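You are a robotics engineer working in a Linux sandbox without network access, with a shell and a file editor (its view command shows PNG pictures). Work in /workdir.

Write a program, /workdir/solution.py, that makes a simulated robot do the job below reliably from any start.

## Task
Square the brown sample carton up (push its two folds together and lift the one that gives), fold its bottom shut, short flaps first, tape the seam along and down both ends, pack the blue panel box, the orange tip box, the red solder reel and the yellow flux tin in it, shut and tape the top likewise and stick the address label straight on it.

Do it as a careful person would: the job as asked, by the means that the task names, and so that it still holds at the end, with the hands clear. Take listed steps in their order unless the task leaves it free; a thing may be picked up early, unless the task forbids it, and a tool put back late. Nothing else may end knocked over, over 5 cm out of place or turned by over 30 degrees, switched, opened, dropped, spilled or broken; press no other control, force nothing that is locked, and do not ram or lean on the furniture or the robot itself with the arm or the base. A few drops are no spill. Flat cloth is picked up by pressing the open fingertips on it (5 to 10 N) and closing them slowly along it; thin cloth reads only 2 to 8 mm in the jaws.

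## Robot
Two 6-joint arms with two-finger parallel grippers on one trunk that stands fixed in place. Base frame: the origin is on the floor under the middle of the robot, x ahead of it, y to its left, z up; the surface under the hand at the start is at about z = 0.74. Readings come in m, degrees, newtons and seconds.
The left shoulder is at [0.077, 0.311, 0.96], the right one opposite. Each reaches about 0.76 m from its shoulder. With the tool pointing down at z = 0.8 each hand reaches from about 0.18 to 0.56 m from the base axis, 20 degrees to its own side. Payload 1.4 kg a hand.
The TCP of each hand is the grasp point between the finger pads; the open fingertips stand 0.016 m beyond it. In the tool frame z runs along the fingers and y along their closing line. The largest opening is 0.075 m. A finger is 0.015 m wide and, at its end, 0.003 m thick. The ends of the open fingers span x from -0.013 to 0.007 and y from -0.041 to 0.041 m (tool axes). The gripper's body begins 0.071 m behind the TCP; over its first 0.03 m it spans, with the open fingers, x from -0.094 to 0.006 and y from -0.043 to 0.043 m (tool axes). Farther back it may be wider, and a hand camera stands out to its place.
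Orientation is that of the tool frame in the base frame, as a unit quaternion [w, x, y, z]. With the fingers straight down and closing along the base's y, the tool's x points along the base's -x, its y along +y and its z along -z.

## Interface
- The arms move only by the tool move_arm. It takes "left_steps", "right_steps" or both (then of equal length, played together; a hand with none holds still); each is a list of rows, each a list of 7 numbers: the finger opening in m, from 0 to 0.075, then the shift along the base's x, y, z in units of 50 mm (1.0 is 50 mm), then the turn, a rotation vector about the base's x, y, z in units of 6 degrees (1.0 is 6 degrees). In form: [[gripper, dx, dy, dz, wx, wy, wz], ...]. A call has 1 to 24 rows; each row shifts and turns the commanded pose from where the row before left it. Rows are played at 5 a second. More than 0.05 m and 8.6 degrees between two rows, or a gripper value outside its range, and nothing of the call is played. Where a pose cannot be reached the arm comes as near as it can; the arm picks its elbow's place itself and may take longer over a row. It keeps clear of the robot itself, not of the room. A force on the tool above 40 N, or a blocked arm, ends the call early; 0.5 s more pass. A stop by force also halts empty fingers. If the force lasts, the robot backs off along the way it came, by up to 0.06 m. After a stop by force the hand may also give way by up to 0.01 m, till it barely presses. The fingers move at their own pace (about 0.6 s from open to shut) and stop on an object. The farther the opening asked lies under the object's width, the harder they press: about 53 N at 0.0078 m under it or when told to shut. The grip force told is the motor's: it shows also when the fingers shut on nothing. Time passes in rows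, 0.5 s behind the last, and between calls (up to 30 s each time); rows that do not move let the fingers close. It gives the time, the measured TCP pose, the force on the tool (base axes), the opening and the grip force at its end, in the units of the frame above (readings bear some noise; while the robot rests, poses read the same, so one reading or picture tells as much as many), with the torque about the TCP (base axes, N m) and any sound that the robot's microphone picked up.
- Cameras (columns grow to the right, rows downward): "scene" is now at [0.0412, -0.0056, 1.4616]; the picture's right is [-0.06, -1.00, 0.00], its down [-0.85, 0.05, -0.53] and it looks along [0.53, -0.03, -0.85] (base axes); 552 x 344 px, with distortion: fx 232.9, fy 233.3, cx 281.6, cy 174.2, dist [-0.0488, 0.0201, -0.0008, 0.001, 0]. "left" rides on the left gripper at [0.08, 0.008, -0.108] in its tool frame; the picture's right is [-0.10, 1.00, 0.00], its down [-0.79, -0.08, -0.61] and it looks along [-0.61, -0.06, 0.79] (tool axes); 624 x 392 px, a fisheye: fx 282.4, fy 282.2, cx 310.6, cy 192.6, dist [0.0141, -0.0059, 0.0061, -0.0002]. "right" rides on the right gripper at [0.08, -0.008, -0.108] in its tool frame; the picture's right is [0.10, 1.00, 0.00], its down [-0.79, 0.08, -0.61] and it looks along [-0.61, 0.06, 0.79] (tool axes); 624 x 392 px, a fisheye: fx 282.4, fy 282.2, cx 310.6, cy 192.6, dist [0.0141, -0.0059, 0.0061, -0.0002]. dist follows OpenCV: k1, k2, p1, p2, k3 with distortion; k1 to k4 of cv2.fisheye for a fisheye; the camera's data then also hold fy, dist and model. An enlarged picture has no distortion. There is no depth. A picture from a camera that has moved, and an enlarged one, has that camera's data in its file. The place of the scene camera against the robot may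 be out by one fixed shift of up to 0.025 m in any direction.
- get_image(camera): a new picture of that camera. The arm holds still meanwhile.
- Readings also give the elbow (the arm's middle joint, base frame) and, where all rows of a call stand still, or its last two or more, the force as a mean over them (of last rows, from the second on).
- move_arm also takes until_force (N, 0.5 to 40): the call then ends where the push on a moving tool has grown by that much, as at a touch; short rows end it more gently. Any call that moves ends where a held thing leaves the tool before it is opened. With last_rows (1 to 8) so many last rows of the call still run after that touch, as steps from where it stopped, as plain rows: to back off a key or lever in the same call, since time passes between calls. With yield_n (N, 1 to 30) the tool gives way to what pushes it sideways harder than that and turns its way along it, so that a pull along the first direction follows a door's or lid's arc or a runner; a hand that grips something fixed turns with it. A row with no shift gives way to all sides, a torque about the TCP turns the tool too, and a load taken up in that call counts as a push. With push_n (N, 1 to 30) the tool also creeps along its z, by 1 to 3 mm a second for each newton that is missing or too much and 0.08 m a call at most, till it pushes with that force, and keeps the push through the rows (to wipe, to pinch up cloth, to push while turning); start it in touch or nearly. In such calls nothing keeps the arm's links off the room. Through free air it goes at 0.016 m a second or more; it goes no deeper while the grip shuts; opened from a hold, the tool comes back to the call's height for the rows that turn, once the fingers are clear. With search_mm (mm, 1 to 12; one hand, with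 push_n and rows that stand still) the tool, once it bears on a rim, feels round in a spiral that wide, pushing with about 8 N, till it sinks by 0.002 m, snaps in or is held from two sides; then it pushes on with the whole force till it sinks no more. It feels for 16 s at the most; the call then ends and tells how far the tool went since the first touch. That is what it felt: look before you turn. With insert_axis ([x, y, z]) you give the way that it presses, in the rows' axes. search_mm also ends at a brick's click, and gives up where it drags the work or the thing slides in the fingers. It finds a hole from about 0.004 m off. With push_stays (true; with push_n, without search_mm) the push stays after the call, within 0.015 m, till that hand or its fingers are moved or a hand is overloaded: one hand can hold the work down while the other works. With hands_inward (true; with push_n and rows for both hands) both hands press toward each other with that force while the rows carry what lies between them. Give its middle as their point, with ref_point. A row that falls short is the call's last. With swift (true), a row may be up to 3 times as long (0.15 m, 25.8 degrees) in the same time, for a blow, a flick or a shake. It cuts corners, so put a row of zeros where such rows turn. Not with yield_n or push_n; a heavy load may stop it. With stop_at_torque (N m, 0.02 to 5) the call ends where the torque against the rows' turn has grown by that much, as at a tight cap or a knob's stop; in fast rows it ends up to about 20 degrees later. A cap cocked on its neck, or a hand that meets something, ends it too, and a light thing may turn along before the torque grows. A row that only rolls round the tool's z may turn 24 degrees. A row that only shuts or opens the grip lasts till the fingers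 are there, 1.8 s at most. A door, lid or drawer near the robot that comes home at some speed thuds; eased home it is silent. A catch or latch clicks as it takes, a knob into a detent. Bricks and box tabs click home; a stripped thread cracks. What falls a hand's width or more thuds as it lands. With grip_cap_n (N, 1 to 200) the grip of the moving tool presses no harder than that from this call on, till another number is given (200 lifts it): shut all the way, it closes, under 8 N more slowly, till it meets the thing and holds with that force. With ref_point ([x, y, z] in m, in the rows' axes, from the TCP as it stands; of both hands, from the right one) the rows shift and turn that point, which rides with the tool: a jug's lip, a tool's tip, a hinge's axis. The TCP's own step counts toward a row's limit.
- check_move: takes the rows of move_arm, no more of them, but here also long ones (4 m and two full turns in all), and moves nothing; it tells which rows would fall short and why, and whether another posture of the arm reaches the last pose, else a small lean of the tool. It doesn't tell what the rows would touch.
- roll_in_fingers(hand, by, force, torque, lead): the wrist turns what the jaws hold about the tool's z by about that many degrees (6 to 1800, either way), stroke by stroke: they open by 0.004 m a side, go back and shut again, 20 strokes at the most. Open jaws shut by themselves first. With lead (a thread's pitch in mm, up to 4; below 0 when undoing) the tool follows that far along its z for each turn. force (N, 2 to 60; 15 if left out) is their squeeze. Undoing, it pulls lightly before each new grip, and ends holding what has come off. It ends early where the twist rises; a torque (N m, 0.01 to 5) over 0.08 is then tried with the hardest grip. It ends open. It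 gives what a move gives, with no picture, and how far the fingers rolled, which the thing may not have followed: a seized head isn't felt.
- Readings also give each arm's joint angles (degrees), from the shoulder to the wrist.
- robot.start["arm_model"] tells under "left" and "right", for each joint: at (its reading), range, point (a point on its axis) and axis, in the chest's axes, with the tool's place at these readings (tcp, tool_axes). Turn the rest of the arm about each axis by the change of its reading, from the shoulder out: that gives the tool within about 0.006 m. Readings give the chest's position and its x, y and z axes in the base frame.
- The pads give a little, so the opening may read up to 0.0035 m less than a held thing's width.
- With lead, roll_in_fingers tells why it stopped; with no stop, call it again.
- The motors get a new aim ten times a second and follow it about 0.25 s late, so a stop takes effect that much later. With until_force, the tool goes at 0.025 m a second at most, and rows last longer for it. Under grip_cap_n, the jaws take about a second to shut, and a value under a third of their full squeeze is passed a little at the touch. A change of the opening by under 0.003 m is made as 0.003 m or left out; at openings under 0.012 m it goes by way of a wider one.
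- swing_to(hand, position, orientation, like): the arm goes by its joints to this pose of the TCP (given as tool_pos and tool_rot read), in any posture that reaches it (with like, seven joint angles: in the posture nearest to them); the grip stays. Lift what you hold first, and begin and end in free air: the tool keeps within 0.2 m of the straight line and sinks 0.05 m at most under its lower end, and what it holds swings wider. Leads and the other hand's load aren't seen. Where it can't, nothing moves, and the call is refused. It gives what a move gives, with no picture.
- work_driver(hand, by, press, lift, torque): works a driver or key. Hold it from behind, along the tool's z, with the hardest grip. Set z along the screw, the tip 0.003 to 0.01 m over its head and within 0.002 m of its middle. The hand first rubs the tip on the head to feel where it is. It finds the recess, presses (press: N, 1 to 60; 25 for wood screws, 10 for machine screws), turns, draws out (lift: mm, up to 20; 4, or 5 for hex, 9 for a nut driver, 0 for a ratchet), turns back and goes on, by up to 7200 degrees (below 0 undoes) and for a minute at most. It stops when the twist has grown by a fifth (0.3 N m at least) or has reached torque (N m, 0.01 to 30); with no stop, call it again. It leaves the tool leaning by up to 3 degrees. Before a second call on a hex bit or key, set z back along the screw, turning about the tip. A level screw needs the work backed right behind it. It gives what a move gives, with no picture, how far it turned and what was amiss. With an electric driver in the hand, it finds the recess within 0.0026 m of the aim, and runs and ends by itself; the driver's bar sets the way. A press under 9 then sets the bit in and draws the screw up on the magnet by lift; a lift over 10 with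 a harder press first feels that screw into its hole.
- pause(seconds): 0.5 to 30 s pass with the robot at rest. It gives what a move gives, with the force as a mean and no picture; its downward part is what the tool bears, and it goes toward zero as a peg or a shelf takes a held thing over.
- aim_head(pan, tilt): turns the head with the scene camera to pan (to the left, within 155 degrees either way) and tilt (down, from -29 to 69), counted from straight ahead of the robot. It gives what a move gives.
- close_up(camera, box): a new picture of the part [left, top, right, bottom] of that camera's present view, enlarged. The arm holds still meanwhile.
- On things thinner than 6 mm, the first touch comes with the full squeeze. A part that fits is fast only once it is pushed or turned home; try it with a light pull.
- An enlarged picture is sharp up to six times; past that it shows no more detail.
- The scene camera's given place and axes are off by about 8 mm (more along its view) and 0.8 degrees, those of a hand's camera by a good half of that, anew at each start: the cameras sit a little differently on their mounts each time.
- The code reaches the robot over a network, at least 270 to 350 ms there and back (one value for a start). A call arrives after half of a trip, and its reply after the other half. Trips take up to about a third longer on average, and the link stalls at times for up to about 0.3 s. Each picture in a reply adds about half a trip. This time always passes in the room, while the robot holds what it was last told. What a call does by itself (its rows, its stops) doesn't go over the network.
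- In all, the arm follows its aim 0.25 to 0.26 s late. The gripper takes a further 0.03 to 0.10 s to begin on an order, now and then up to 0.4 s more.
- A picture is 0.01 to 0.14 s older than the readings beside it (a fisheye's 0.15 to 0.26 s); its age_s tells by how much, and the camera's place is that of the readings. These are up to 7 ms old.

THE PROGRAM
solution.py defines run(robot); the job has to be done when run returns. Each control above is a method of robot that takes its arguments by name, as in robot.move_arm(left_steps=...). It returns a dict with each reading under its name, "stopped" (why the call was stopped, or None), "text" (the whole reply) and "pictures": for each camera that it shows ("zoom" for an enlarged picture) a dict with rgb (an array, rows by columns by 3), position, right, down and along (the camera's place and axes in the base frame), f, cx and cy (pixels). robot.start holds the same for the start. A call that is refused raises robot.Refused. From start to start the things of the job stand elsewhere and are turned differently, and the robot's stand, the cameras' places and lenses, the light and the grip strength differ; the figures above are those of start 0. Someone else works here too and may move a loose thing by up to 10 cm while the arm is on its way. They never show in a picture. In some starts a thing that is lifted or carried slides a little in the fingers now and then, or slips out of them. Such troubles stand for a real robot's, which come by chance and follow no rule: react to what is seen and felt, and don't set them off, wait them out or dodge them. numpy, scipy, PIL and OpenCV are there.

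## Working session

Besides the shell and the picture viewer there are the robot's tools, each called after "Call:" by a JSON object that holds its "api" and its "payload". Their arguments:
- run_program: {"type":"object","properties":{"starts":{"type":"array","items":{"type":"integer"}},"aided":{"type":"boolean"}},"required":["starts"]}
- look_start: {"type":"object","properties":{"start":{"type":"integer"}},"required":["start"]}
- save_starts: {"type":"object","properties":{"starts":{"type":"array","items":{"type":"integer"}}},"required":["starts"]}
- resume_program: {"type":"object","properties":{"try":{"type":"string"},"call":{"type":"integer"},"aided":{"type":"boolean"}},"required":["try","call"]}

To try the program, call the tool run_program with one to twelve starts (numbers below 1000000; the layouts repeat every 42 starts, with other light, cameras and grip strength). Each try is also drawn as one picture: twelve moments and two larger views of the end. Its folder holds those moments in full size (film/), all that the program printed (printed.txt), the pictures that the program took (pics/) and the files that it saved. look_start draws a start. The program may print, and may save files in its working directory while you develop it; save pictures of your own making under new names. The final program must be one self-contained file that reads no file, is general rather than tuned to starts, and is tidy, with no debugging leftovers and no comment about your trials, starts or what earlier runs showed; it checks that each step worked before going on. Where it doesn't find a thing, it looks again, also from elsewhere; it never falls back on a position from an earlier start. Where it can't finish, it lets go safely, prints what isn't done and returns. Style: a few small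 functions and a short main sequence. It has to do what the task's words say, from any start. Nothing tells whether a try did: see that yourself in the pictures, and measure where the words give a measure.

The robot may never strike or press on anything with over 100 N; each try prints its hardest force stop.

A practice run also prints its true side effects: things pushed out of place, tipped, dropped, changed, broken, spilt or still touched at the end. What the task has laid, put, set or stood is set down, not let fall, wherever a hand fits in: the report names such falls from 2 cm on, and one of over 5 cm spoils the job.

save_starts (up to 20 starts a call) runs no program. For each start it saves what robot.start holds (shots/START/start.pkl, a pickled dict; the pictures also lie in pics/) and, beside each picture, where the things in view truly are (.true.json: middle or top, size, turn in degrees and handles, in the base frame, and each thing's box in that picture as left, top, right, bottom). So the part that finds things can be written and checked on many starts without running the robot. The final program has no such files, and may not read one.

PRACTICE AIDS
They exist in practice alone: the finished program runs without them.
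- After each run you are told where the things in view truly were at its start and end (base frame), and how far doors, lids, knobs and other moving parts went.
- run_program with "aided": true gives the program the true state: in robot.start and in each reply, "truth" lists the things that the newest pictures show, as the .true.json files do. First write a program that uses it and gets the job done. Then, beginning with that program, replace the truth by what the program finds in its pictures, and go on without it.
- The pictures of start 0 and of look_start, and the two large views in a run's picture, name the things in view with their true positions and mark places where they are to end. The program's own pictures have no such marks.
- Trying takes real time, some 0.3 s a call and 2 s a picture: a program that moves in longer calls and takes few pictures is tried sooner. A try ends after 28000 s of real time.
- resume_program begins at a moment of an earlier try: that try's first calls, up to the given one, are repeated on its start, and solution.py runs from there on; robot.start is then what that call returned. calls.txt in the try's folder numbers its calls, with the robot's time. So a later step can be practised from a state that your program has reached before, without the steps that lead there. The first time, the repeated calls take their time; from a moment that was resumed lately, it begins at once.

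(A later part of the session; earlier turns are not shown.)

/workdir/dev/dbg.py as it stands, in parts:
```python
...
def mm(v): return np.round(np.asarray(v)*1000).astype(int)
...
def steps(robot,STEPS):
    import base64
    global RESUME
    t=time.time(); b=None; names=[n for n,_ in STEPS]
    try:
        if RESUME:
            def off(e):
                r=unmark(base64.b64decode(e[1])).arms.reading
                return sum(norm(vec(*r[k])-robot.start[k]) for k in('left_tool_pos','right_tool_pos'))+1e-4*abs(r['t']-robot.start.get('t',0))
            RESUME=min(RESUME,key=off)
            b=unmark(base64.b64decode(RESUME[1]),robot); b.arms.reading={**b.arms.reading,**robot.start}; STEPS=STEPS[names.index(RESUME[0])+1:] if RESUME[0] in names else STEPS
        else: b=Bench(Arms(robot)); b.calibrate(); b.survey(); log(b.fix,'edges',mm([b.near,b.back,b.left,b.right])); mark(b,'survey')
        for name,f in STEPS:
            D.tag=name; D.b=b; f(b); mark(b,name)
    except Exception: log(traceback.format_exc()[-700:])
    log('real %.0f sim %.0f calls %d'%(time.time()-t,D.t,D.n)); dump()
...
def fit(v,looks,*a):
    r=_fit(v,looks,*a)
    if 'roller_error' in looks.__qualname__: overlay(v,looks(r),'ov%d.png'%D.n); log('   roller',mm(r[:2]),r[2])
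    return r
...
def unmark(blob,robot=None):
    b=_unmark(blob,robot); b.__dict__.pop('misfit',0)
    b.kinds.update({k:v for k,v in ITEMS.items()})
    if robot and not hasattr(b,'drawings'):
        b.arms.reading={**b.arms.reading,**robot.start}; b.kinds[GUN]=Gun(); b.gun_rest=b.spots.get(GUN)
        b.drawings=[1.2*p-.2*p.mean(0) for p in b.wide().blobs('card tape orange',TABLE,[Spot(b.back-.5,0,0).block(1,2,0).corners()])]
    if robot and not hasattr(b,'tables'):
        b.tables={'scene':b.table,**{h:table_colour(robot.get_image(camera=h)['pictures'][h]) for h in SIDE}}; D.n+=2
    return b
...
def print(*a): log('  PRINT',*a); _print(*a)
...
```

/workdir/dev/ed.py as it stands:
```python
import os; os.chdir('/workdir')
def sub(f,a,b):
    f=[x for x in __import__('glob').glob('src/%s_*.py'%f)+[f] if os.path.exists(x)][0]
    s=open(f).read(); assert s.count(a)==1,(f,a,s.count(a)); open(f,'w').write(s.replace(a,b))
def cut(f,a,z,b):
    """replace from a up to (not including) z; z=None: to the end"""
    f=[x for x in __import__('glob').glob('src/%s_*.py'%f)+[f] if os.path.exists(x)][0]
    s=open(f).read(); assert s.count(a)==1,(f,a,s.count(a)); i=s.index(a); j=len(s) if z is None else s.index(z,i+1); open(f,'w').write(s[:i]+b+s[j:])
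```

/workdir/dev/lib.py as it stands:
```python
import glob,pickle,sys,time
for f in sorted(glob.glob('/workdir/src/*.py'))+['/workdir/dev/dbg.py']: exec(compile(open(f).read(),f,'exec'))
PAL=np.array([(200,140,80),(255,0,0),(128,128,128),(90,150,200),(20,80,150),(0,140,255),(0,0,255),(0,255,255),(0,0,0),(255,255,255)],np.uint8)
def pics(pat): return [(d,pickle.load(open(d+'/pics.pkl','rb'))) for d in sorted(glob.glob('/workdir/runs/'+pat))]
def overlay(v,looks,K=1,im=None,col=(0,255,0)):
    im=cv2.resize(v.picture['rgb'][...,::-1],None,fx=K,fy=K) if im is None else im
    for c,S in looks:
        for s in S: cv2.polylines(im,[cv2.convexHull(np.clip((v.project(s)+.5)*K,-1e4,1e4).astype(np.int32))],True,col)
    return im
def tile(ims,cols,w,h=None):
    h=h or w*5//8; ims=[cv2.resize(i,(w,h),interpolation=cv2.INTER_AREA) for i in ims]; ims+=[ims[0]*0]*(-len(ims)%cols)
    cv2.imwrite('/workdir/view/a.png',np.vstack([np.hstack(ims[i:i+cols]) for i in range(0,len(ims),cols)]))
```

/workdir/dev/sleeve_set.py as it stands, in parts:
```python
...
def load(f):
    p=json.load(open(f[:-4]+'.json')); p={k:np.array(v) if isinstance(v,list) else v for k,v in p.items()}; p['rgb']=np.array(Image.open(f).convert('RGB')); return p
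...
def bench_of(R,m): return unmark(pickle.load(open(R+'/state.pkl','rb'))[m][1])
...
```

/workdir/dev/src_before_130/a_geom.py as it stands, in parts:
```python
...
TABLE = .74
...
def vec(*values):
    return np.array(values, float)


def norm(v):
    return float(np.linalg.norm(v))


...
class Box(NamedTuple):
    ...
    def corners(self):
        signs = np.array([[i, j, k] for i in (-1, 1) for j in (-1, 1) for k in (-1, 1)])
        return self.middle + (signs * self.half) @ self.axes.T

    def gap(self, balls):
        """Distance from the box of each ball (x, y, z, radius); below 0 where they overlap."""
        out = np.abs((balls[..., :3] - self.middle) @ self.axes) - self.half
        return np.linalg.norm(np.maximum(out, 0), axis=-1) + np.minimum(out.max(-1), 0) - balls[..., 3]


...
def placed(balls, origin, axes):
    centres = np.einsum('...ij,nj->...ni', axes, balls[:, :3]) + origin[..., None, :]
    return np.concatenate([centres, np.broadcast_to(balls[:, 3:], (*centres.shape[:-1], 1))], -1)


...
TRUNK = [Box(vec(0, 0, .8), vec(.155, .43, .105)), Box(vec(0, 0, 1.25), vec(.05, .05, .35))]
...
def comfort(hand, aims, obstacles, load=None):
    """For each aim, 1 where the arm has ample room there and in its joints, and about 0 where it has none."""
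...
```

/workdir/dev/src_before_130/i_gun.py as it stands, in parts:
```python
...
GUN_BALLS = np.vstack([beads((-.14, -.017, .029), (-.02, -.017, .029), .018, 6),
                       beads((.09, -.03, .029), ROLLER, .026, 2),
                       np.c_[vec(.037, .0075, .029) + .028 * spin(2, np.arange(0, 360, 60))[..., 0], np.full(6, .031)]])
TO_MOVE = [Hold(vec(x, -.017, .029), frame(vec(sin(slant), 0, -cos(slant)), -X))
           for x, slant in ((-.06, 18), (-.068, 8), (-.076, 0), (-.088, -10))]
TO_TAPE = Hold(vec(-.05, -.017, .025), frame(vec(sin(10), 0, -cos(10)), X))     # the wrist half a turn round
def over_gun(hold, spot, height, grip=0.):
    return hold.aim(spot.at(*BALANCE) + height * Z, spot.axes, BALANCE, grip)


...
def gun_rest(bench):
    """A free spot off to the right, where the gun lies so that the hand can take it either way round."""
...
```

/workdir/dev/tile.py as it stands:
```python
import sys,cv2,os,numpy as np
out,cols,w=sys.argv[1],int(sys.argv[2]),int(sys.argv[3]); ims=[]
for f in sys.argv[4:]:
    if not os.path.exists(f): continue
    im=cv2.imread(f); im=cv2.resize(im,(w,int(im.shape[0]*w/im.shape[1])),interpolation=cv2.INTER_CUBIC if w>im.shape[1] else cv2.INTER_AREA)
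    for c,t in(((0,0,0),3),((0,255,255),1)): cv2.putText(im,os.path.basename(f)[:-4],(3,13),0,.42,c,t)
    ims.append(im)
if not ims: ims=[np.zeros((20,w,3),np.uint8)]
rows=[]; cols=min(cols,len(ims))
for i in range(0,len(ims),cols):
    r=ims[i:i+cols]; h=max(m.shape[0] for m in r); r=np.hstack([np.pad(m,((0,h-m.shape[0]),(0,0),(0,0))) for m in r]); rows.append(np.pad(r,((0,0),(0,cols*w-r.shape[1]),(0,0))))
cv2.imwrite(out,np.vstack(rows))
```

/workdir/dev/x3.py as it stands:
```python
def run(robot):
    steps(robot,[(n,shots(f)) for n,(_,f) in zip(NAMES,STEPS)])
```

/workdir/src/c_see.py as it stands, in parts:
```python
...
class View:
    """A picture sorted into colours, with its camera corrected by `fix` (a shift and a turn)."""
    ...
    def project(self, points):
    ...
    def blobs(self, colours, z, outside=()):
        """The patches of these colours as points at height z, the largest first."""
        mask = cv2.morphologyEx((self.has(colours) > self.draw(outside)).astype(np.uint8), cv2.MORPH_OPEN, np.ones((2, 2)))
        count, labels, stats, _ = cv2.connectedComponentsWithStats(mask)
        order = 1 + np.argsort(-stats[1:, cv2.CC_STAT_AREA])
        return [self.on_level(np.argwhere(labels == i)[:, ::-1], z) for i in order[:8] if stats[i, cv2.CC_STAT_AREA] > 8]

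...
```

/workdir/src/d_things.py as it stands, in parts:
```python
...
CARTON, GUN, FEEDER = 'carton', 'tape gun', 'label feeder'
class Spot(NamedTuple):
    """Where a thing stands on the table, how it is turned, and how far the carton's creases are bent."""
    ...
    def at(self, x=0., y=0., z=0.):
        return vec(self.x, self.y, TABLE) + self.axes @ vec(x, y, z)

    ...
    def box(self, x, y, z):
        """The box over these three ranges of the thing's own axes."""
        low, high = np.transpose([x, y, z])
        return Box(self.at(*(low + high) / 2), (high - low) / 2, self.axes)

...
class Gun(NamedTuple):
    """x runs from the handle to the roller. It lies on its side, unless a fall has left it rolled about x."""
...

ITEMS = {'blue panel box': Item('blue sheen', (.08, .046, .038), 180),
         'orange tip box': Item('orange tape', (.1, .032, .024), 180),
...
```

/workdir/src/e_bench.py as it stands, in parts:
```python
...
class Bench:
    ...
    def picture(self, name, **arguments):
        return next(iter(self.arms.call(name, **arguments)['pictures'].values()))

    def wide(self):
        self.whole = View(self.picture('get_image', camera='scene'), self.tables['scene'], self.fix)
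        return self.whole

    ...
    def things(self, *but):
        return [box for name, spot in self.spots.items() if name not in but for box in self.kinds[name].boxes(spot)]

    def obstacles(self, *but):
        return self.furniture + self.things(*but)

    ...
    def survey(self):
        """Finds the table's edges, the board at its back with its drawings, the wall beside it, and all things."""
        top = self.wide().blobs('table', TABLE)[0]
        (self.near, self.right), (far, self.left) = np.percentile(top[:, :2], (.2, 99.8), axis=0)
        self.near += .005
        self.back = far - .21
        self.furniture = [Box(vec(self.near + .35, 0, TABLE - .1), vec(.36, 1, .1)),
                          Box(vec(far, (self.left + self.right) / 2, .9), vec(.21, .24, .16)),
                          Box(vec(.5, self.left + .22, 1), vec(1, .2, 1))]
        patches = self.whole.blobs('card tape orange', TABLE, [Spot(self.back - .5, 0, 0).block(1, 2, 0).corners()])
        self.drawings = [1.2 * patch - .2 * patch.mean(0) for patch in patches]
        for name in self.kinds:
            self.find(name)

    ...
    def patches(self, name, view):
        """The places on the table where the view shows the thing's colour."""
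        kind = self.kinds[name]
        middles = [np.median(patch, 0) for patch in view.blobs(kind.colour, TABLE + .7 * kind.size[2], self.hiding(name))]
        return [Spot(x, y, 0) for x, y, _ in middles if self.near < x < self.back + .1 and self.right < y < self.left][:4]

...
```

```bash
cd /workdir; dev/s2 132 9
```

```text
--- 132_start2 long2 864 t=1670 
 moved carton 25 0.055
 PRINT Taping once more, as the tape gun has shifted in the hand.
 moved carton 62 0.571
 ! 562 ['the right forearm leant on something, up to 8 N']
 ! 939 ['right hand out of reach: row 3 (row 3: the arm would meet the other arm; short by 0.008 m and 1.0 degrees)
 PRINT Taping once more, as the right arm was stopped.
 ! 1007 ['right hand out of reach: row 2 (row 2: the arm would meet the other arm; short by 0.011 m and 1.0 degrees
 PRINT Taping once more, as the right arm was stopped.
 ! 1072 ['right hand out of reach: row 2 (row 2: the arm would meet the other arm; short by 0.004 m and 0.0 degrees
--- 132_start6 home 977 t=1840  label skew -0.8842 true [ 4 -34 101] -1.0
 moved carton 51 0.455
 in carton yellow False [-65 31 22] yaw 48 tilt 0
--- 132_start7 home 1122 t=2226  label skew 0.0 true [-11 -31 100] 0.0
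 ! 715 ['(right hand):  40 N']
 ! 909 ['(right hand): the held thing left the tool']
 PRINT fallen gun Gun(roll=0) (0.527,-0.328,148,0) [0.528, -0.33, 0.769] 147.0 0
--- 132_start10 home 976 t=1882  label skew 0.0 true [ 19 -29 102] -1.0
 ! 62 ['(left hand):  40 N']
 in carton yellow False [-67 29 22] yaw -78 tilt 0
 ! 908 ['(left hand):  40 N']
--- 132_start12 long 329 t=673 
 ! 41 ['(right hand): the held thing left the tool']
 PRINT fallen gun Gun(roll=0) (0.366,-0.310,365,0) [0.366, -0.32, 0.769] 5.0 0
 PRINT Taping once more, as the long flaps do not close.
 ! 460 ['(right hand): the held thing left the tool']
 PRINT Taping once more, as the tape gun slipped out.
 PRINT fallen gun Gun(roll=0) (0.352,-0.547,76,0) [0.354, -0.556, 0.769] 75.0 0
 PRINT Taping once more, as the tape gun has shifted in the hand.
 PRINT Taping once more, as the long flaps do not close.
 raise Trouble('the seam is not taped')
--- 132_start13 home 943 t=1889  label skew 0.0 true [ 8 -28 100] 0.0
 moved carton 24 0.293
--- 132_start14 home 1032 t=2063  label skew 0.0 true [ 14 -29 100] -1.0
 PRINT kept old spot carton 0.025
--- 132_start15 long2 723 t=1466 
 moved carton 103 0.489
 moved carton 110 0.786
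 moved carton 87 0.488
 moved carton 184 0.812
 raise Trouble('the %s does not stay in one place' % name)
<run_path>.Trouble: the carton does not stay in one place
--- 132_start16 long 223 t=437 
 PRINT Taping once more, as the tape gun has shifted in the hand.
 PRINT Taping once more, as the tape gun has shifted in the hand.
 PRINT Taping once more, as the tape gun has shifted in the hand.
 PRINT Taping once more, as the tape gun has shifted in the hand.
 raise Trouble('the seam is not taped')
<run_path>.Trouble: the seam is not taped
--- 132_start17 home 953 t=1842  label skew 0.0 true [ 4 -33 100] 0.0
 ! 541 ['(right hand): the held thing left the tool']
 in carton orange False [419 190 12] yaw 7 tilt 0
--- 132_start18 pack 764 t=1565 
 ! 260 ['left hand out of reach: row 4 (row 4: joint 4 at its end (1 is at the shoulder); short by 0.005 m and 0.0 
 moved carton 18 0.160
 ! 753 ['the right forearm leant on something, up to 6 N']
 ! 754 ['the right forearm leant on something, up to 5 N']
 raise Trouble('the flaps do not fold')
<run_path>.Trouble: the flaps do not fold
--- 132_start19 long 250 t=514 
 ! 66 ['(left hand):  42 N']
 taped False [15, 0, 0, 0, 0, 0, 0, 0, 0, 0, 0]
 moved carton 53 0.134
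 moved carton 178 0.521
 moved carton 21 0.108
 raise Trouble('the carton does not come to its place')
<run_path>.Trouble: the carton does not come to its place
```

```bash
cd /workdir; for s in 16 12; do echo "=== $s"; sed -n '/== long /,$p' runs/132_start$s/log.txt | grep -v -E '^ +(File|~|\^|raise|[a-z_]+\()' | grep -E 'roller|handle|PRINT|gun|!' | sed -E 's/ +/ /g' | cut -c1-110 | head -24; ls runs/132_start$s/ov*.png | xargs -n1 basename | tr '\n' ' '; done; grep -h roller runs/132_start{6,7,10,13,14,17,2,15,18,19}/log.txt | sed -E 's/ +/ /g; s/roller//' | tr '\n' ';'
```

```text
=== 16
#240 t=476 find gun (0.419,-0.515,33,0) m0.07 err 1,-10,-9
 handle seen [-5 -4]
 roller [43 36] -17.75
 PRINT Taping once more, as the tape gun has shifted in the hand.
#277 t=543 find gun (0.415,-0.489,50,0) m0.10 err 3,-11,-1
#329 t=664 find gun (0.415,-0.490,49,0) m0.09 err 3,-12,-2
 handle seen [1 8]
 roller [34 30] -11.75
 PRINT Taping once more, as the tape gun has shifted in the hand.
#369 t=734 find gun (0.416,-0.510,39,0) m0.07 err 0,-11,-9
#422 t=856 find gun (0.417,-0.510,39,0) m0.07 err 1,-11,-9
 handle seen [-2 -4]
 roller [42 38] -19.0
 PRINT Taping once more, as the tape gun has shifted in the hand.
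#459 t=923 find gun (0.418,-0.495,48,0) m0.09 err 4,-11,-2
#509 t=1041 find gun (0.417,-0.495,48,0) m0.09 err 3,-11,-2
 handle seen [2 7]
 roller [35 32] -12.0
 PRINT Taping once more, as the tape gun has shifted in the hand.
#549 t=1110 find gun (0.417,-0.500,49,0) m0.08 err 3,-11,-2
ov267.png ov359.png ov449.png ov538.png === 12
#346 t=712 find gun (0.248,-0.496,50,0) m0.02 err -2,9,0
 handle seen [-36 -8]
 PRINT Taping once more, as the long flaps do not close.
#382 t=778 find gun (0.272,-0.497,45,0) m0.02 err -2,9,0
#385 t=785 find gun (0.272,-0.497,45,0) m0.02 err -2,9,0
 handle seen [ 0 -18]
#400 t=808 find gun (0.243,-0.512,45,0) m0.02 err -1,9,0
#452 t=929 find gun (0.243,-0.512,45,0) m0.02 err -1,9,0
 handle seen [-36 -10]
 ! 460 move_arm ['stopped in row 8 (right hand): the held thing left the tool']
 PRINT Taping once more, as the tape gun slipped out.
 no match tape gun
 no match tape gun
 no match tape gun
 no match tape gun
 no match tape gun
 no match tape gun
 PRINT fallen gun Gun(roll=0) (0.352,-0.547,76,0) [0.354, -0.556, 0.769] 75.0 0
#475 t=976 find gun (0.351,-0.547,76,0) m0.01 err -3,9,0
 handle seen [-33 0]
#490 t=1001 find gun (0.268,-0.496,46,0) m0.02 err -2,10,0
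#493 t=1008 find gun (0.268,-0.496,46,0) m0.02 err -2,10,0
 handle seen [ 0 -18]
#508 t=1031 find gun (0.244,-0.511,45,0) m0.02 err -1,9,1
ov585.png   [ 8 -3] -1.25;  [12 0] -2.0;  [10 0] -0.75;  [11 -2] -1.0;  [ 17 -12] 0.0;  [ 18 -11] -1.0;  [17 -7] -1.0;  [13 -8] -0.5;  [6 9] -1.75;  [-7 -3] 3.25;  [3 7] -3.0;  [ 5 10] -3.5;  [14 -3] -0.5;  [14 -1] -1.0;  [12 -2] -0.5;  [11 -2] -0.25;  [ 2 -2] -0.75;  [ 3 -2] -0.5;  [ 4 -7] 0.25;  [ 4 -1] -2.0;  [6 8] -4.0;  [8 8] -5.0;  [8 6] -4.5;  [7 8] -5.5;  [-39 -36] 3.75;  [-11 -24] 9.0;  [ 0 -24] 7.0;  [ -9 -15] 4.25;  [ -9 -13] 4.5;  [ -8 -14] 3.75;  [ -7 -12] 4.0;  [ 8 -5] 1.5;  [ 8 -9] 2.25;  [10 -8] 1.75;  [ 12 -16] 0.0;  [ 16 -12] -2.0;  [-3 9] -0.5;
```

```bash
cd /workdir; R=runs/132_start; python3 dev/tile.py view/t.png 3 500 ${R}16/ov267.png ${R}16/ov359.png ${R}12/ov585.png $(ls ${R}2/ov*.png | sort -V | head -2) $(ls ${R}6/ov*.png | sort -V| head -1); grep -B3 -A1 roller ${R}12/log.txt | cut -c1-130;  grep -B3 roller ${R}2/log.txt | head -4| cut -c1-130
```

```text
#569 t=1168 find carton (0.386,-0.020,-40,73) m0.04 err 7,-1,2 tilt 90 bbf=53 bw=92 fbf=53 lbf=91 rbf=99 rtf=0
#571 t=1173 find carton (0.386,-0.018,-40,72) m0.04 err 7,1,1 tilt 90 bbf=53 bw=92 fbf=53 ftf=0 lbf=91 ltf=0 lw=87 rbf=99
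#582 t=1188 find carton (0.391,-0.016,-41,76) m0.04 err 6,3,1 tilt 90 bbf=89 bw=90 fbf=90 ftf=0 lbf=91 ltf=0 lw=89 rbf=99
   roller [ 17 -53] 6.5
  PRINT Taping once more, as the tape gun has shifted in the hand.
#256 t=506 find carton (0.390,-0.020,-41,65) m0.10 err 2,-4,0 tilt 90 bbf=52 bw=92 fbf=53 lbf=96 lw=87 rbf=88 rtf=0
#258 t=510 find carton (0.390,-0.018,-42,60) m0.11 err 2,-2,0 tilt 90 bbf=52 btf=0 bw=92 fbf=53 lbf=96 ltf=0 lw=87 rbf=88
#268 t=523 find carton (0.398,-0.024,-42,90) m0.10 err 3,0,1 tilt 90 bbf=90 btf=0 bw=92 fbf=90 lbf=96 ltf=0 lw=87 rbf=91
   roller [-39 -36] 3.75
```

View /workdir/view/t.png

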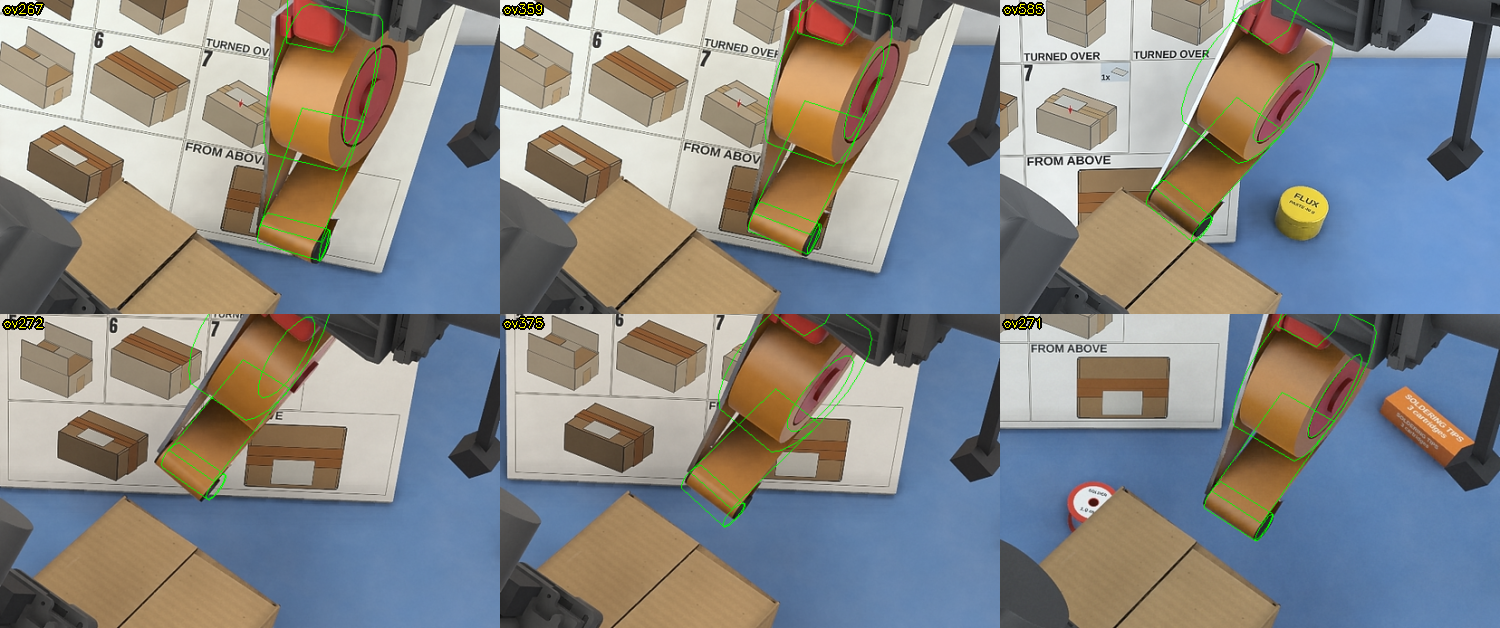

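```bash
cd /workdir; R=runs/132_start16; grep -E 'edges' $R/log.txt; sed -n '/== long /,/roller/p' $R/log.txt | cut -c1-100; cat > dev/pic.py <<'E'
import sys,glob,subprocess
R=sorted(glob.glob('/workdir/runs/'+sys.argv[1]))[0]
calls=[l.split() for l in open(R+'/calls.txt') if l[0].isdigit()]
cs=[int(c[0]) for c in calls if c[-1] in('close_up','get_image')]
fs=sorted([f for f in glob.glob(R+'/pics/*.png') if not f.split('/')[-1].startswith('000')],key=lambda f:int(f.split('/')[-1].split('_')[0]))
m=dict(zip(cs[-len(fs):],fs))
a,b=map(int,sys.argv[2:4]); sel=[(c,f) for c,f in m.items() if a<=c<=b]
n=int(sys.argv[4]) if len(sys.argv)>4 else 9
if len(sel)>n: sel=[sel[round(i*(len(sel)-1)/(n-1))] for i in range(n)]
print([(c,f.split('/')[-1]) for c,f in sel])
subprocess.run(['python3','/workdir/dev/tile.py','/workdir/view/t.png','3','480',*[f for c,f in sel]])
E
python3 dev/pic.py 132_start16 236 278
```

```text
[ 0.0189  0.0133 -0.0047 -0.0019  0.0041  0.0051] edges [ 181  661  624 -574]
== long  call 223  t=437
#226 t=444 find carton (0.390,-0.021,-0,58) m0.03 err 2,0,0 tilt 90 bbf=53 btf=0 bw=91 fbf=53 ftf=0 
#236 t=463 find carton (0.390,-0.024,-41,53) m0.03 err 3,-1,0 tilt 90 bbf=52 btf=0 bw=92 fbf=52 ftf=
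#240 t=476 find gun (0.419,-0.515,33,0) m0.07 err 1,-10,-9
   handle seen [-5 -4]
#251 t=496 find carton (0.390,-0.024,-41,52) m0.04 err 5,-3,0 tilt 90 bbf=52 bw=92 fbf=52 lbf=88 rbf
#253 t=501 find carton (0.390,-0.024,-41,53) m0.05 err 5,-3,0 tilt 90 bbf=52 bw=92 fbf=52 ftf=0 lbf=
#263 t=514 find carton (0.390,-0.020,-42,90) m0.05 err 5,-2,0 tilt 90 bbf=87 bw=92 fbf=90 ftf=0 lbf=
   roller [43 36] -17.75
[(236, '274_zoom.png'), (240, '278_zoom.png'), (243, '281_right.png'), (251, '290_zoom.png'), (253, '292_zoom.png'), (263, '303_zoom.png'), (267, '307_zoom.png'), (277, '318_zoom.png')]
```

View /workdir/view/t.png

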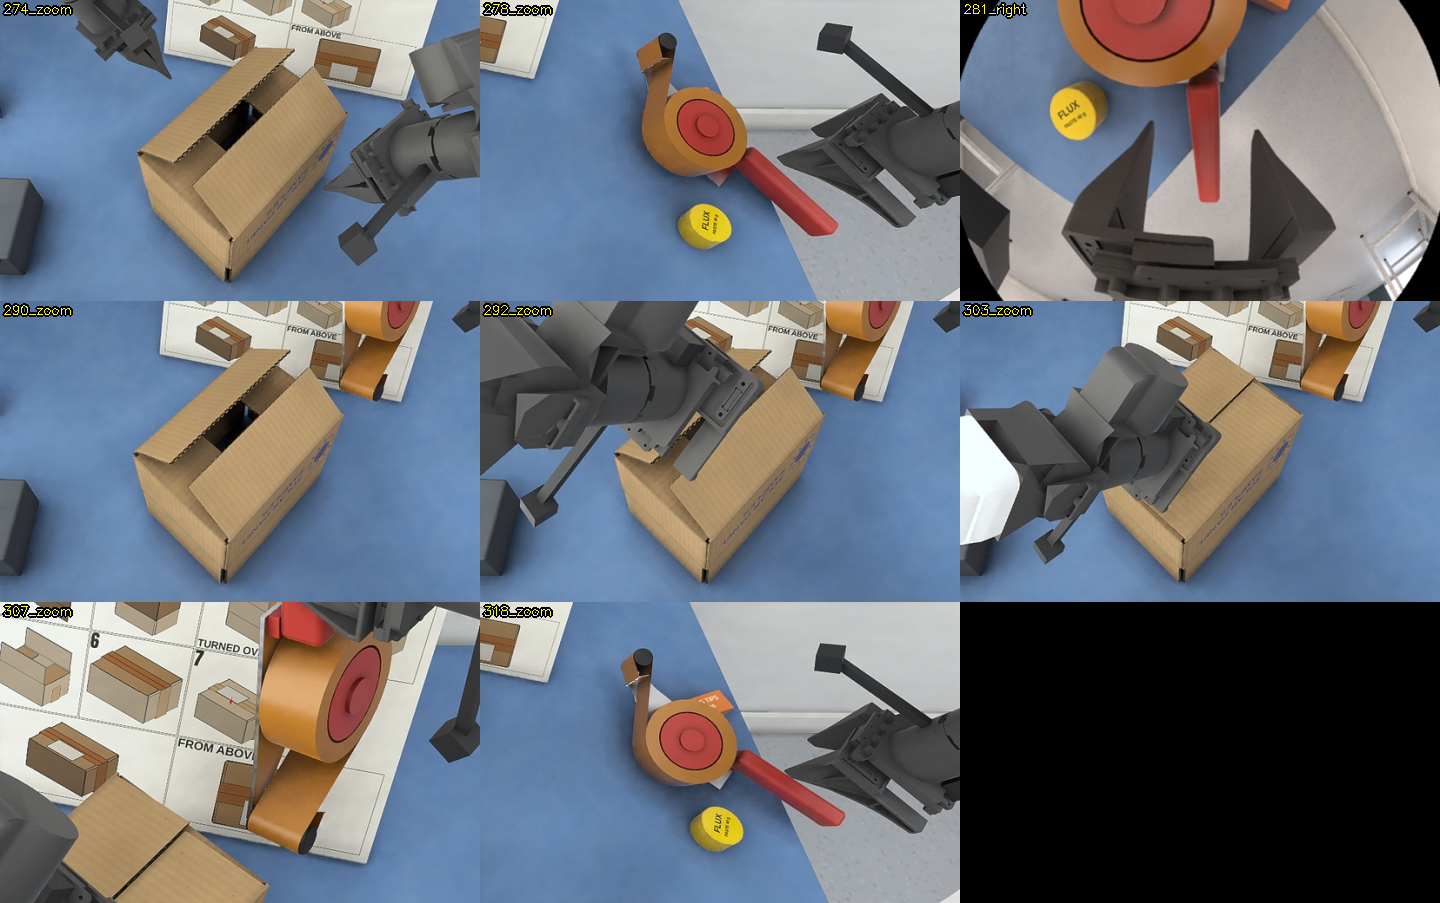

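```bash
cd /workdir; cat > dev/benches.py <<'E'
exec(open('/workdir/dev/sleeve_set.py').read())
import builtins
P=builtins.print
def benches(mark='survey'):
    out={}
    for R in sorted(glob.glob('/workdir/runs/1[1-9]*_start*')):
        n=int(R.split('start')[1])
        try:
            if mark in pickle.load(open(R+'/state.pkl','rb')): out[n]=R
        except Exception: pass
    for n,R in sorted(out.items()):
        b=bench_of(R,mark); b.kinds[GUN]=Gun(); yield n,b
E
cat > /tmp/t.py <<'E'
exec(open('/workdir/dev/benches.py').read())
for n,b in benches():
    s=gun_rest(b); balls=placed(GUN_BALLS,s.at(),s.axes)
    free=min(box.gap(balls).min() for box in b.furniture[1:]+b.things(GUN)+TRUNK)
    on=min(balls[4:,0].min()-b.near,balls[4:,1].min()-b.right)
    aside=(np.linalg.norm((balls[:,:2]-(.42,0))*(.7,1),axis=1)-balls[:,3]).min()
    e=comfort('right',[over_gun(h,s,up,.06) for h in (TO_MOVE[1],TO_TAPE) for up in (0,.1)],b.obstacles(GUN))
    P(n,'edges',mm([b.near,b.back,b.right]),'rest (%.2f,%.2f,%.0f)'%s[:3],'free',mm(free),'on',mm(on),'aside',mm(aside),'ease',np.round(e,1),[tuple(mm(b.spots[k][:2]).tolist()) for k in ('orange tip box','yellow flux tin')])
E
python3 /tmp/t.py
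```

```text
0 edges [ 230  704 -611] rest (0.28,-0.52,54) free 50 on 37 aside 414 ease [0.7 0.7 1.  1. ] [(670, -417), (495, -498)]
1 edges [ 325  816 -580] rest (0.54,-0.35,64) free 25 on 183 aside 266 ease [1. 1. 1. 1.] [(603, -436), (446, -397)]
2 edges [ 277  743 -602] rest (0.32,-0.37,54) free 59 on 30 aside 265 ease [1. 1. 1. 1.] [(595, -482), (414, -470)]
3 edges [ 275  755 -575] rest (0.32,-0.47,51) free 97 on 31 aside 371 ease [1. 1. 1. 1.] [(684, -369), (594, -428)]
4 edges [ 324  805 -626] rest (0.38,-0.55,47) free 75 on 32 aside 459 ease [1. 1. 1. 1.] [(665, -497), (728, -238)]
5 edges [ 275  749 -577] rest (0.52,-0.40,58) free 35 on 131 aside 316 ease [1. 1. 1. 1.] [(613, -455), (414, -438)]
6 edges [ 183  650 -572] rest (0.46,-0.47,76) free 36 on 51 aside 334 ease [0.9 0.9 1.  0.7] [(646, -387), (343, -474)]
7 edges [ 229  708 -666] rest (0.28,-0.50,58) free 59 on 36 aside 382 ease [0.7 0.7 1.  1. ] [(596, -505), (427, -533)]
8 edges [ 167  608 -572] rest (0.38,-0.40,53) free 41 on 127 aside 298 ease [1. 1. 1. 1.] [(258, -423), (467, -479)]
9 edges [ 227  716 -626] rest (0.28,-0.37,51) free 41 on 38 aside 271 ease [1. 1. 1. 1.] [(470, -482), (361, -457)]
10 edges [ 275  763 -623] rest (0.32,-0.47,51) free 100 on 30 aside 371 ease [1. 1. 1. 1.] [(600, -461), (690, -206)]
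11 edges [ 322  800 -618] rest (0.38,-0.47,71) free 47 on 35 aside 333 ease [0.8 0.8 1.  1. ] [(638, -518), (511, -476)]
12 edges [ 187  647 -611] rest (0.24,-0.52,49) free 64 on 37 aside 427 ease [0.7 0.7 1.  1. ] [(533, -492), (620, -226)]
13 edges [ 227  707 -568] rest (0.28,-0.47,61) free 70 on 36 aside 349 ease [0.7 0.7 1.  1. ] [(448, -478), (698, -318)]
14 edges [ 278  753 -665] rest (0.34,-0.45,42) free 50 on 41 aside 364 ease [1. 1. 1. 1.] [(378, -573), (629, -546)]
15 edges [ 184  652 -571] rest (0.38,-0.50,38) free 45 on 30 aside 413 ease [1. 1. 1. 1.] [(668, -410), (279, -434)]
16 edges [ 181  661 -574] rest (0.42,-0.50,41) free 42 on 33 aside 412 ease [1. 1. 1. 1.] [(626, -213), (320, -465)]
17 edges [ 273  753 -577] rest (0.32,-0.37,54) free 43 on 35 aside 265 ease [1. 1. 1. 1.] [(563, -445), (457, -403)]
18 edges [ 226  708 -673] rest (0.28,-0.45,51) free 36 on 39 aside 347 ease [1. 1. 1. 1.] [(499, -524), (376, -517)]
19 edges [ 186  662 -562] rest (0.24,-0.47,41) free 51 on 32 aside 396 ease [1. 1. 1. 1.] [(607, -418), (622, -249)]
```

```bash
cd /workdir; R=runs/132_start16; head -10 $R/log.txt | cut -c1-100; python3 dev/pic.py 132_start16 25 33
```

```text
#26 t=45 find gun (0.368,-0.255,10,0) m0.01 err -1,1,0
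#27 t=45 find carton (0.401,0.018,-96,0) m0.01 err -1,0,0 tilt 0 bbf=0 fbf=0 lbf=0 lw=2 rbf=0 rw=2
#28 t=45 find feeder (0.313,0.330,-92,0) m0.09 err -1,4,0
#29 t=45 find box (0.519,0.410,-68,0) m0.09 err -1,4,0
#30 t=45 find box (0.626,-0.213,-111,0) m0.00 err 134,284,-40
#31 t=45 find reel (0.401,0.454,-90,0) m0.06 err -1,4,0
#32 t=45 find tin (0.320,-0.465,-90,0) m0.00 err -2,-2,0
[ 0.0189  0.0133 -0.0047 -0.0019  0.0041  0.0051] edges [ 181  661  624 -574]
== survey  call 32  t=45
#34 t=53 find gun (0.368,-0.255,10,0) m0.01 err -1,1,0
[(25, '031_scene.png'), (26, '032_zoom.png'), (27, '033_zoom.png'), (28, '034_zoom.png'), (29, '035_zoom.png'), (30, '036_zoom.png'), (31, '037_zoom.png'), (32, '038_zoom.png')]
```

View /workdir/view/t.png

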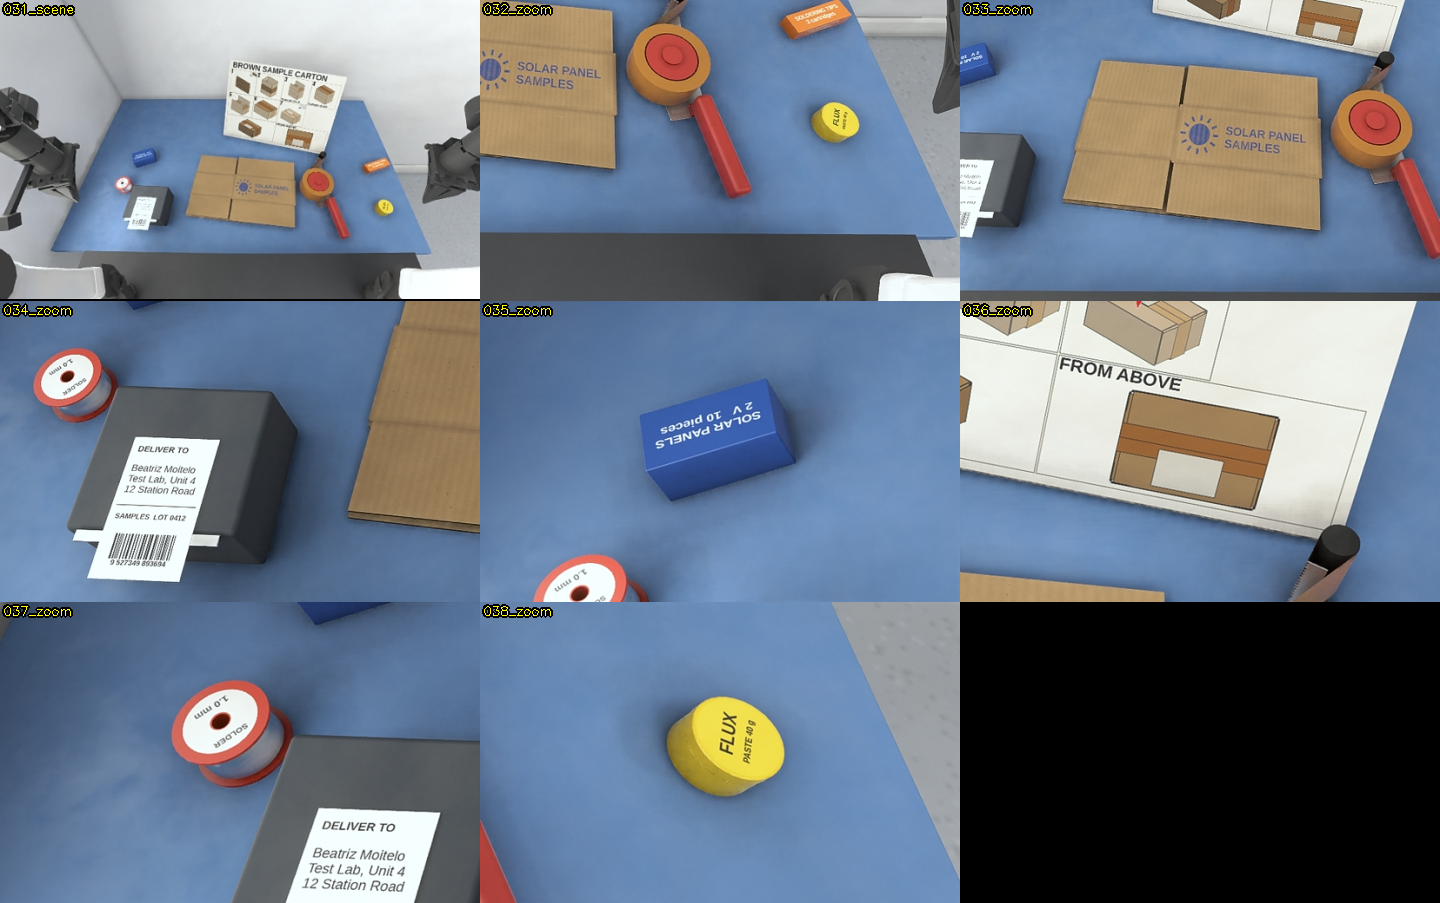

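```bash
cd /workdir; cat > /tmp/t.py <<'E'
exec(open('/workdir/dev/benches.py').read())
for n,b in benches():
    T={}
    for f in glob.glob('/workdir/shots/%d/pics/*.true.json'%n):
        j=json.load(open(f)); j=j if isinstance(j,list) else j.get('things',j.get('truth'))
        for t in j: T[t['name']]=t
    t=T.get('leaflet',{}); P(n,mm([b.near,b.back+.21,b.left,b.right]),{k:t.get(k) for k in('centre','size','yaw','tilt')},'rel',t and mm([b.back+.21-t['centre'][0],t['centre'][1]-(b.left+b.right)/2]))
P(T.keys())
E
python3 /tmp/t.py; python3 dev/tile.py view/t.png 4 400 $(for n in 2 6 7 10 12 13 14 15 16 17 18 19; do ls runs/132_start$n/pics/*scene.png | sed -n 4p; done)
```

```text
0 [ 230  914  567 -611] {'centre': None, 'size': None, 'yaw': None, 'tilt': None} rel {}
1 [ 325 1026  613 -580] {'centre': None, 'size': None, 'yaw': None, 'tilt': None} rel {}
2 [ 277  953  569 -602] {'centre': None, 'size': None, 'yaw': None, 'tilt': None} rel {}
3 [ 275  965  618 -575] {'centre': None, 'size': None, 'yaw': None, 'tilt': None} rel {}
4 [ 324 1015  561 -626] {'centre': None, 'size': None, 'yaw': None, 'tilt': None} rel {}
5 [ 275  959  600 -577] {'centre': None, 'size': None, 'yaw': None, 'tilt': None} rel {}
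6 [ 183  860  611 -572] {'centre': None, 'size': None, 'yaw': None, 'tilt': None} rel {}
7 [ 229  918  517 -666] {'centre': None, 'size': None, 'yaw': None, 'tilt': None} rel {}
8 [ 167  818  623 -572] {'centre': None, 'size': None, 'yaw': None, 'tilt': None} rel {}
9 [ 227  926  570 -626] {'centre': None, 'size': None, 'yaw': None, 'tilt': None} rel {}
10 [ 275  973  571 -623] {'centre': None, 'size': None, 'yaw': None, 'tilt': None} rel {}
11 [ 322 1010  568 -618] {'centre': None, 'size': None, 'yaw': None, 'tilt': None} rel {}
12 [ 187  857  565 -611] {'centre': None, 'size': None, 'yaw': None, 'tilt': None} rel {}
13 [ 227  917  621 -568] {'centre': None, 'size': None, 'yaw': None, 'tilt': None} rel {}
14 [ 278  963  515 -665] {'centre': None, 'size': None, 'yaw': None, 'tilt': None} rel {}
15 [ 184  862  618 -571] {'centre': None, 'size': None, 'yaw': None, 'tilt': None} rel {}
16 [ 181  871  624 -574] {'centre': None, 'size': None, 'yaw': None, 'tilt': None} rel {}
17 [ 273  963  617 -577] {'centre': None, 'size': None, 'yaw': None, 'tilt': None} rel {}
18 [ 226  918  516 -673] {'centre': None, 'size': None, 'yaw': None, 'tilt': None} rel {}
19 [ 186  872  629 -562] {'centre': None, 'size': None, 'yaw': None, 'tilt': None} rel {}
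dict_keys(['brown sample carton', 'blue panel box', 'brown sample carton inside', 'orange tip box', 'red solder reel', 'yellow flux tin', 'address label', 'brown sample carton back bottom flap', 'brown sample carton back wall', 'label feeder', 'brown sample carton front bottom flap', 'brown sample carton back top flap', 'brown sample carton left bottom flap', 'brown sample carton left wall', 'brown sample carton front top flap', 'brown sample carton left top flap'])
```

View /workdir/view/t.png

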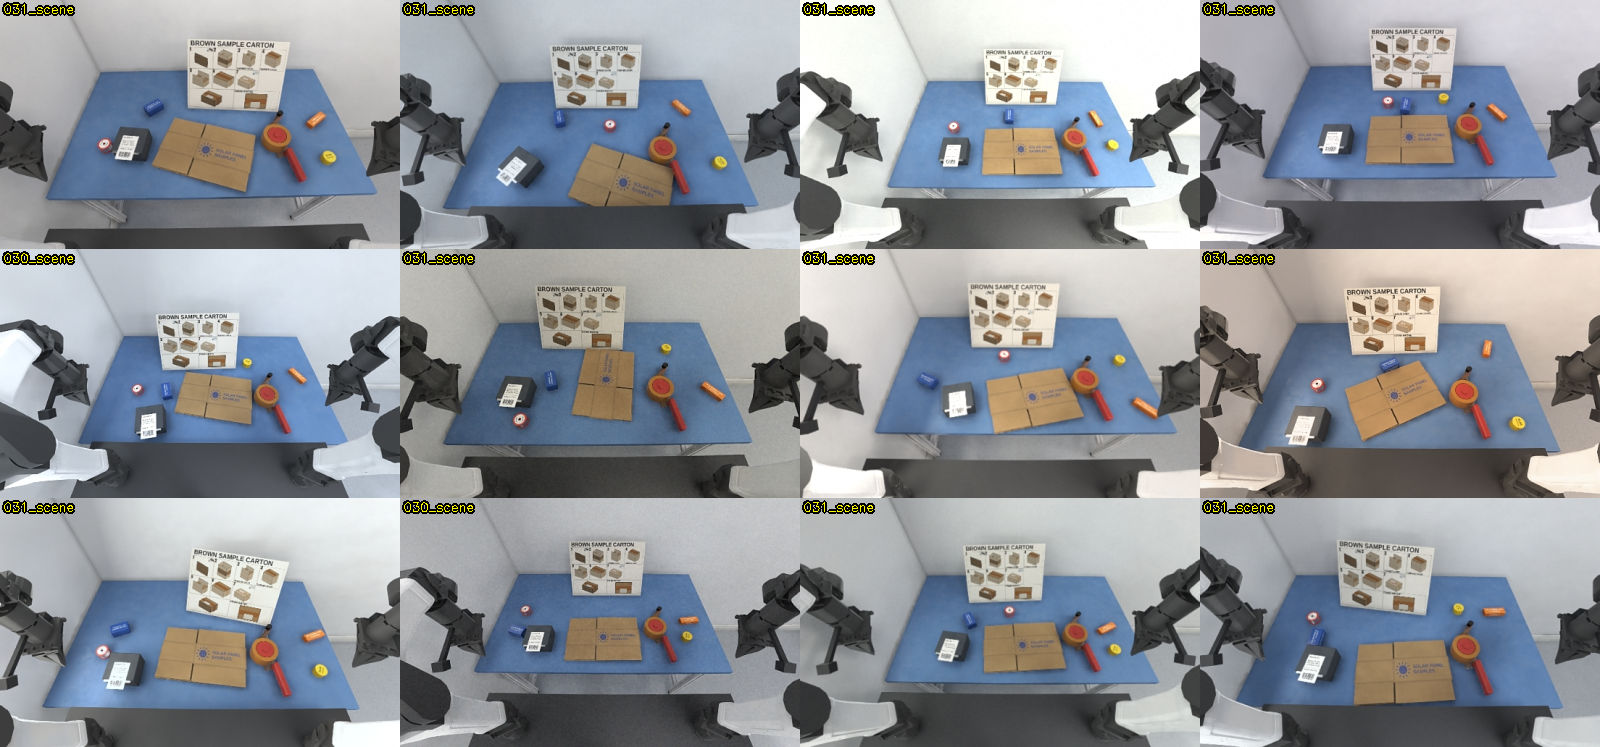

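```bash
cd /workdir; grep -n 'back\b' src/*.py | grep -E 'self\.back|bench\.back'; python3 - <<'E'
exec(open('/workdir/dev/ed.py').read())
sub('d','''ITEMS = {''','''def board_looks(place):
    """The lower part of the board, which leans back from its foot toward +x, and the table around it."""
    spot = Spot(*place)
    plate = np.array([spot.at(.4 * z, y, z) for y in (-.197, .197) for z in (0, .08)])
    return [('white grey', [plate]), ('table', [spot.box((-.04, .1), (-.27, .27), (0, 0)).corners()])]


ITEMS = {''')
cut('e','        top = self.wide().blobs','        self.drawings = [1.2','''        view = self.wide()
        top = view.blobs('table', TABLE)[0]
        (self.near, self.right), (self.far, self.left) = np.percentile(top[:, :2], (.2, 99.8), axis=0)
        self.near += .005
        guesses = list(product(self.far - np.arange(.14, .3, .03), np.arange(-.3, .31, .05), (-15, 0, 15)))
        board = Spot(*view.fit(board_looks, guesses, np.diag([.002, .002, .5])))
        self.furniture = [Box(vec(self.near + .35, 0, TABLE - .1), vec(.36, 1, .1)),
                          board.box((-.015, .3), (-.22, .22), (0, .31)), Box(vec(.5, self.left + .22, 1), vec(1, .2, 1))]
        patches = view.blobs('card tape orange', TABLE, [board.box((-.6, 0), (-1, 1), (0, 0)).corners()])
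''')
sub('e','x < self.back + .1 and','x < self.far - .08 and')
sub('/workdir/dev/dbg.py','[b.near,b.back,b.left,b.right]','[b.near,b.far,b.left,b.right]')
sub('/workdir/dev/dbg.py',"    b.kinds.update({k:v for k,v in ITEMS.items()})\n","    b.kinds.update({k:v for k,v in ITEMS.items()})\n    if not hasattr(b,'far'): b.far=b.back+.21\n")
E
cat > /tmp/t.py <<'E'
exec(open('/workdir/dev/sleeve_set.py').read())
import builtins
P=builtins.print
out={}
for R in sorted(glob.glob('/workdir/runs/1[1-9]*_start*')):
    try:
        if 'survey' in pickle.load(open(R+'/state.pkl','rb')): out[int(R.split('start')[1])]=R
    except Exception: pass
ims=[]
for n,R in sorted(out.items()):
    b=bench_of(R,'survey'); f=sorted(glob.glob(R+'/pics/03[01]_scene.png'))
    if not f: continue
    v=View(load(f[0]),b.tables['scene'],b.fix); t=time.time()
    guesses = list(product(b.far - np.arange(.14, .3, .03), np.arange(-.3, .31, .05), (-15, 0, 15)))
    r=v.fit(board_looks, guesses, np.diag([.002, .002, .5])); P(n,mm([b.far-r[0],r[1]-(b.left+b.right)/2]),r[2],int(v.cover),'%.1f'%(time.time()-t),end=' | ')
    im=v.picture['rgb'][...,::-1].copy()
    for s in [board_looks(r)[0][1][0],Spot(*r).box((-.015, .3), (-.22, .22), (0, .31)).corners()]: cv2.polylines(im,[cv2.convexHull(v.project(s).astype(np.int32))],True,(0,255,0),1)
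    ims.append(im[20:200,160:440])
ims+=[ims[0]*0]*(-len(ims)%5); cv2.imwrite('/workdir/view/t.png',np.vstack([np.hstack(ims[i:i+5]) for i in range(0,len(ims),5)]))
E
python3 /tmp/t.py
```

```text
src/e_bench.py:85:        self.back = far - .21
src/e_bench.py:89:        patches = self.whole.blobs('card tape orange', TABLE, [Spot(self.back - .5, 0, 0).block(1, 2, 0).corners()])
src/e_bench.py:105:        return [Spot(x, y, 0) for x, y, _ in middles if self.near < x < self.back + .1 and self.right < y < self.left][:4]
0 [215  12] 4.875 2821 0.1 | 1 [206 -22] 1.0 3724 0.1 | 2 [ 280 -119] -4.625 4155 0.2 | 3 [204 -18] 0.125 3737 0.1 | 4 [200 -16] -0.25 3440 0.1 | 5 [214 -21] -3.0 2530 0.1 | 6 [197  18] -0.25 3271 0.1 | 7 [202 -22] 0.0 2501 0.1 | 8 [ 250 -145] 3.625 2806 0.1 | 9 [208  -6] 0.0 2624 0.1 | 10 [200 -31] -0.25 2862 0.1 | 11 [200 -29] 0.5 2177 0.1 | 12 [268  82] 2.125 2555 0.1 | 13 [191  73] 4.875 2520 0.1 | 14 [238  44] 0.5 3226 0.1 | 15 [218  29] 2.375 3533 0.1 | 16 [ 273 -137] -13.75 3412 0.1 | 17 [196  -2] 0.5 2343 0.1 | 18 [226  92] 3.0 2585 0.1 | 19 [248  68] -8.0 3653 0.1 | 
```

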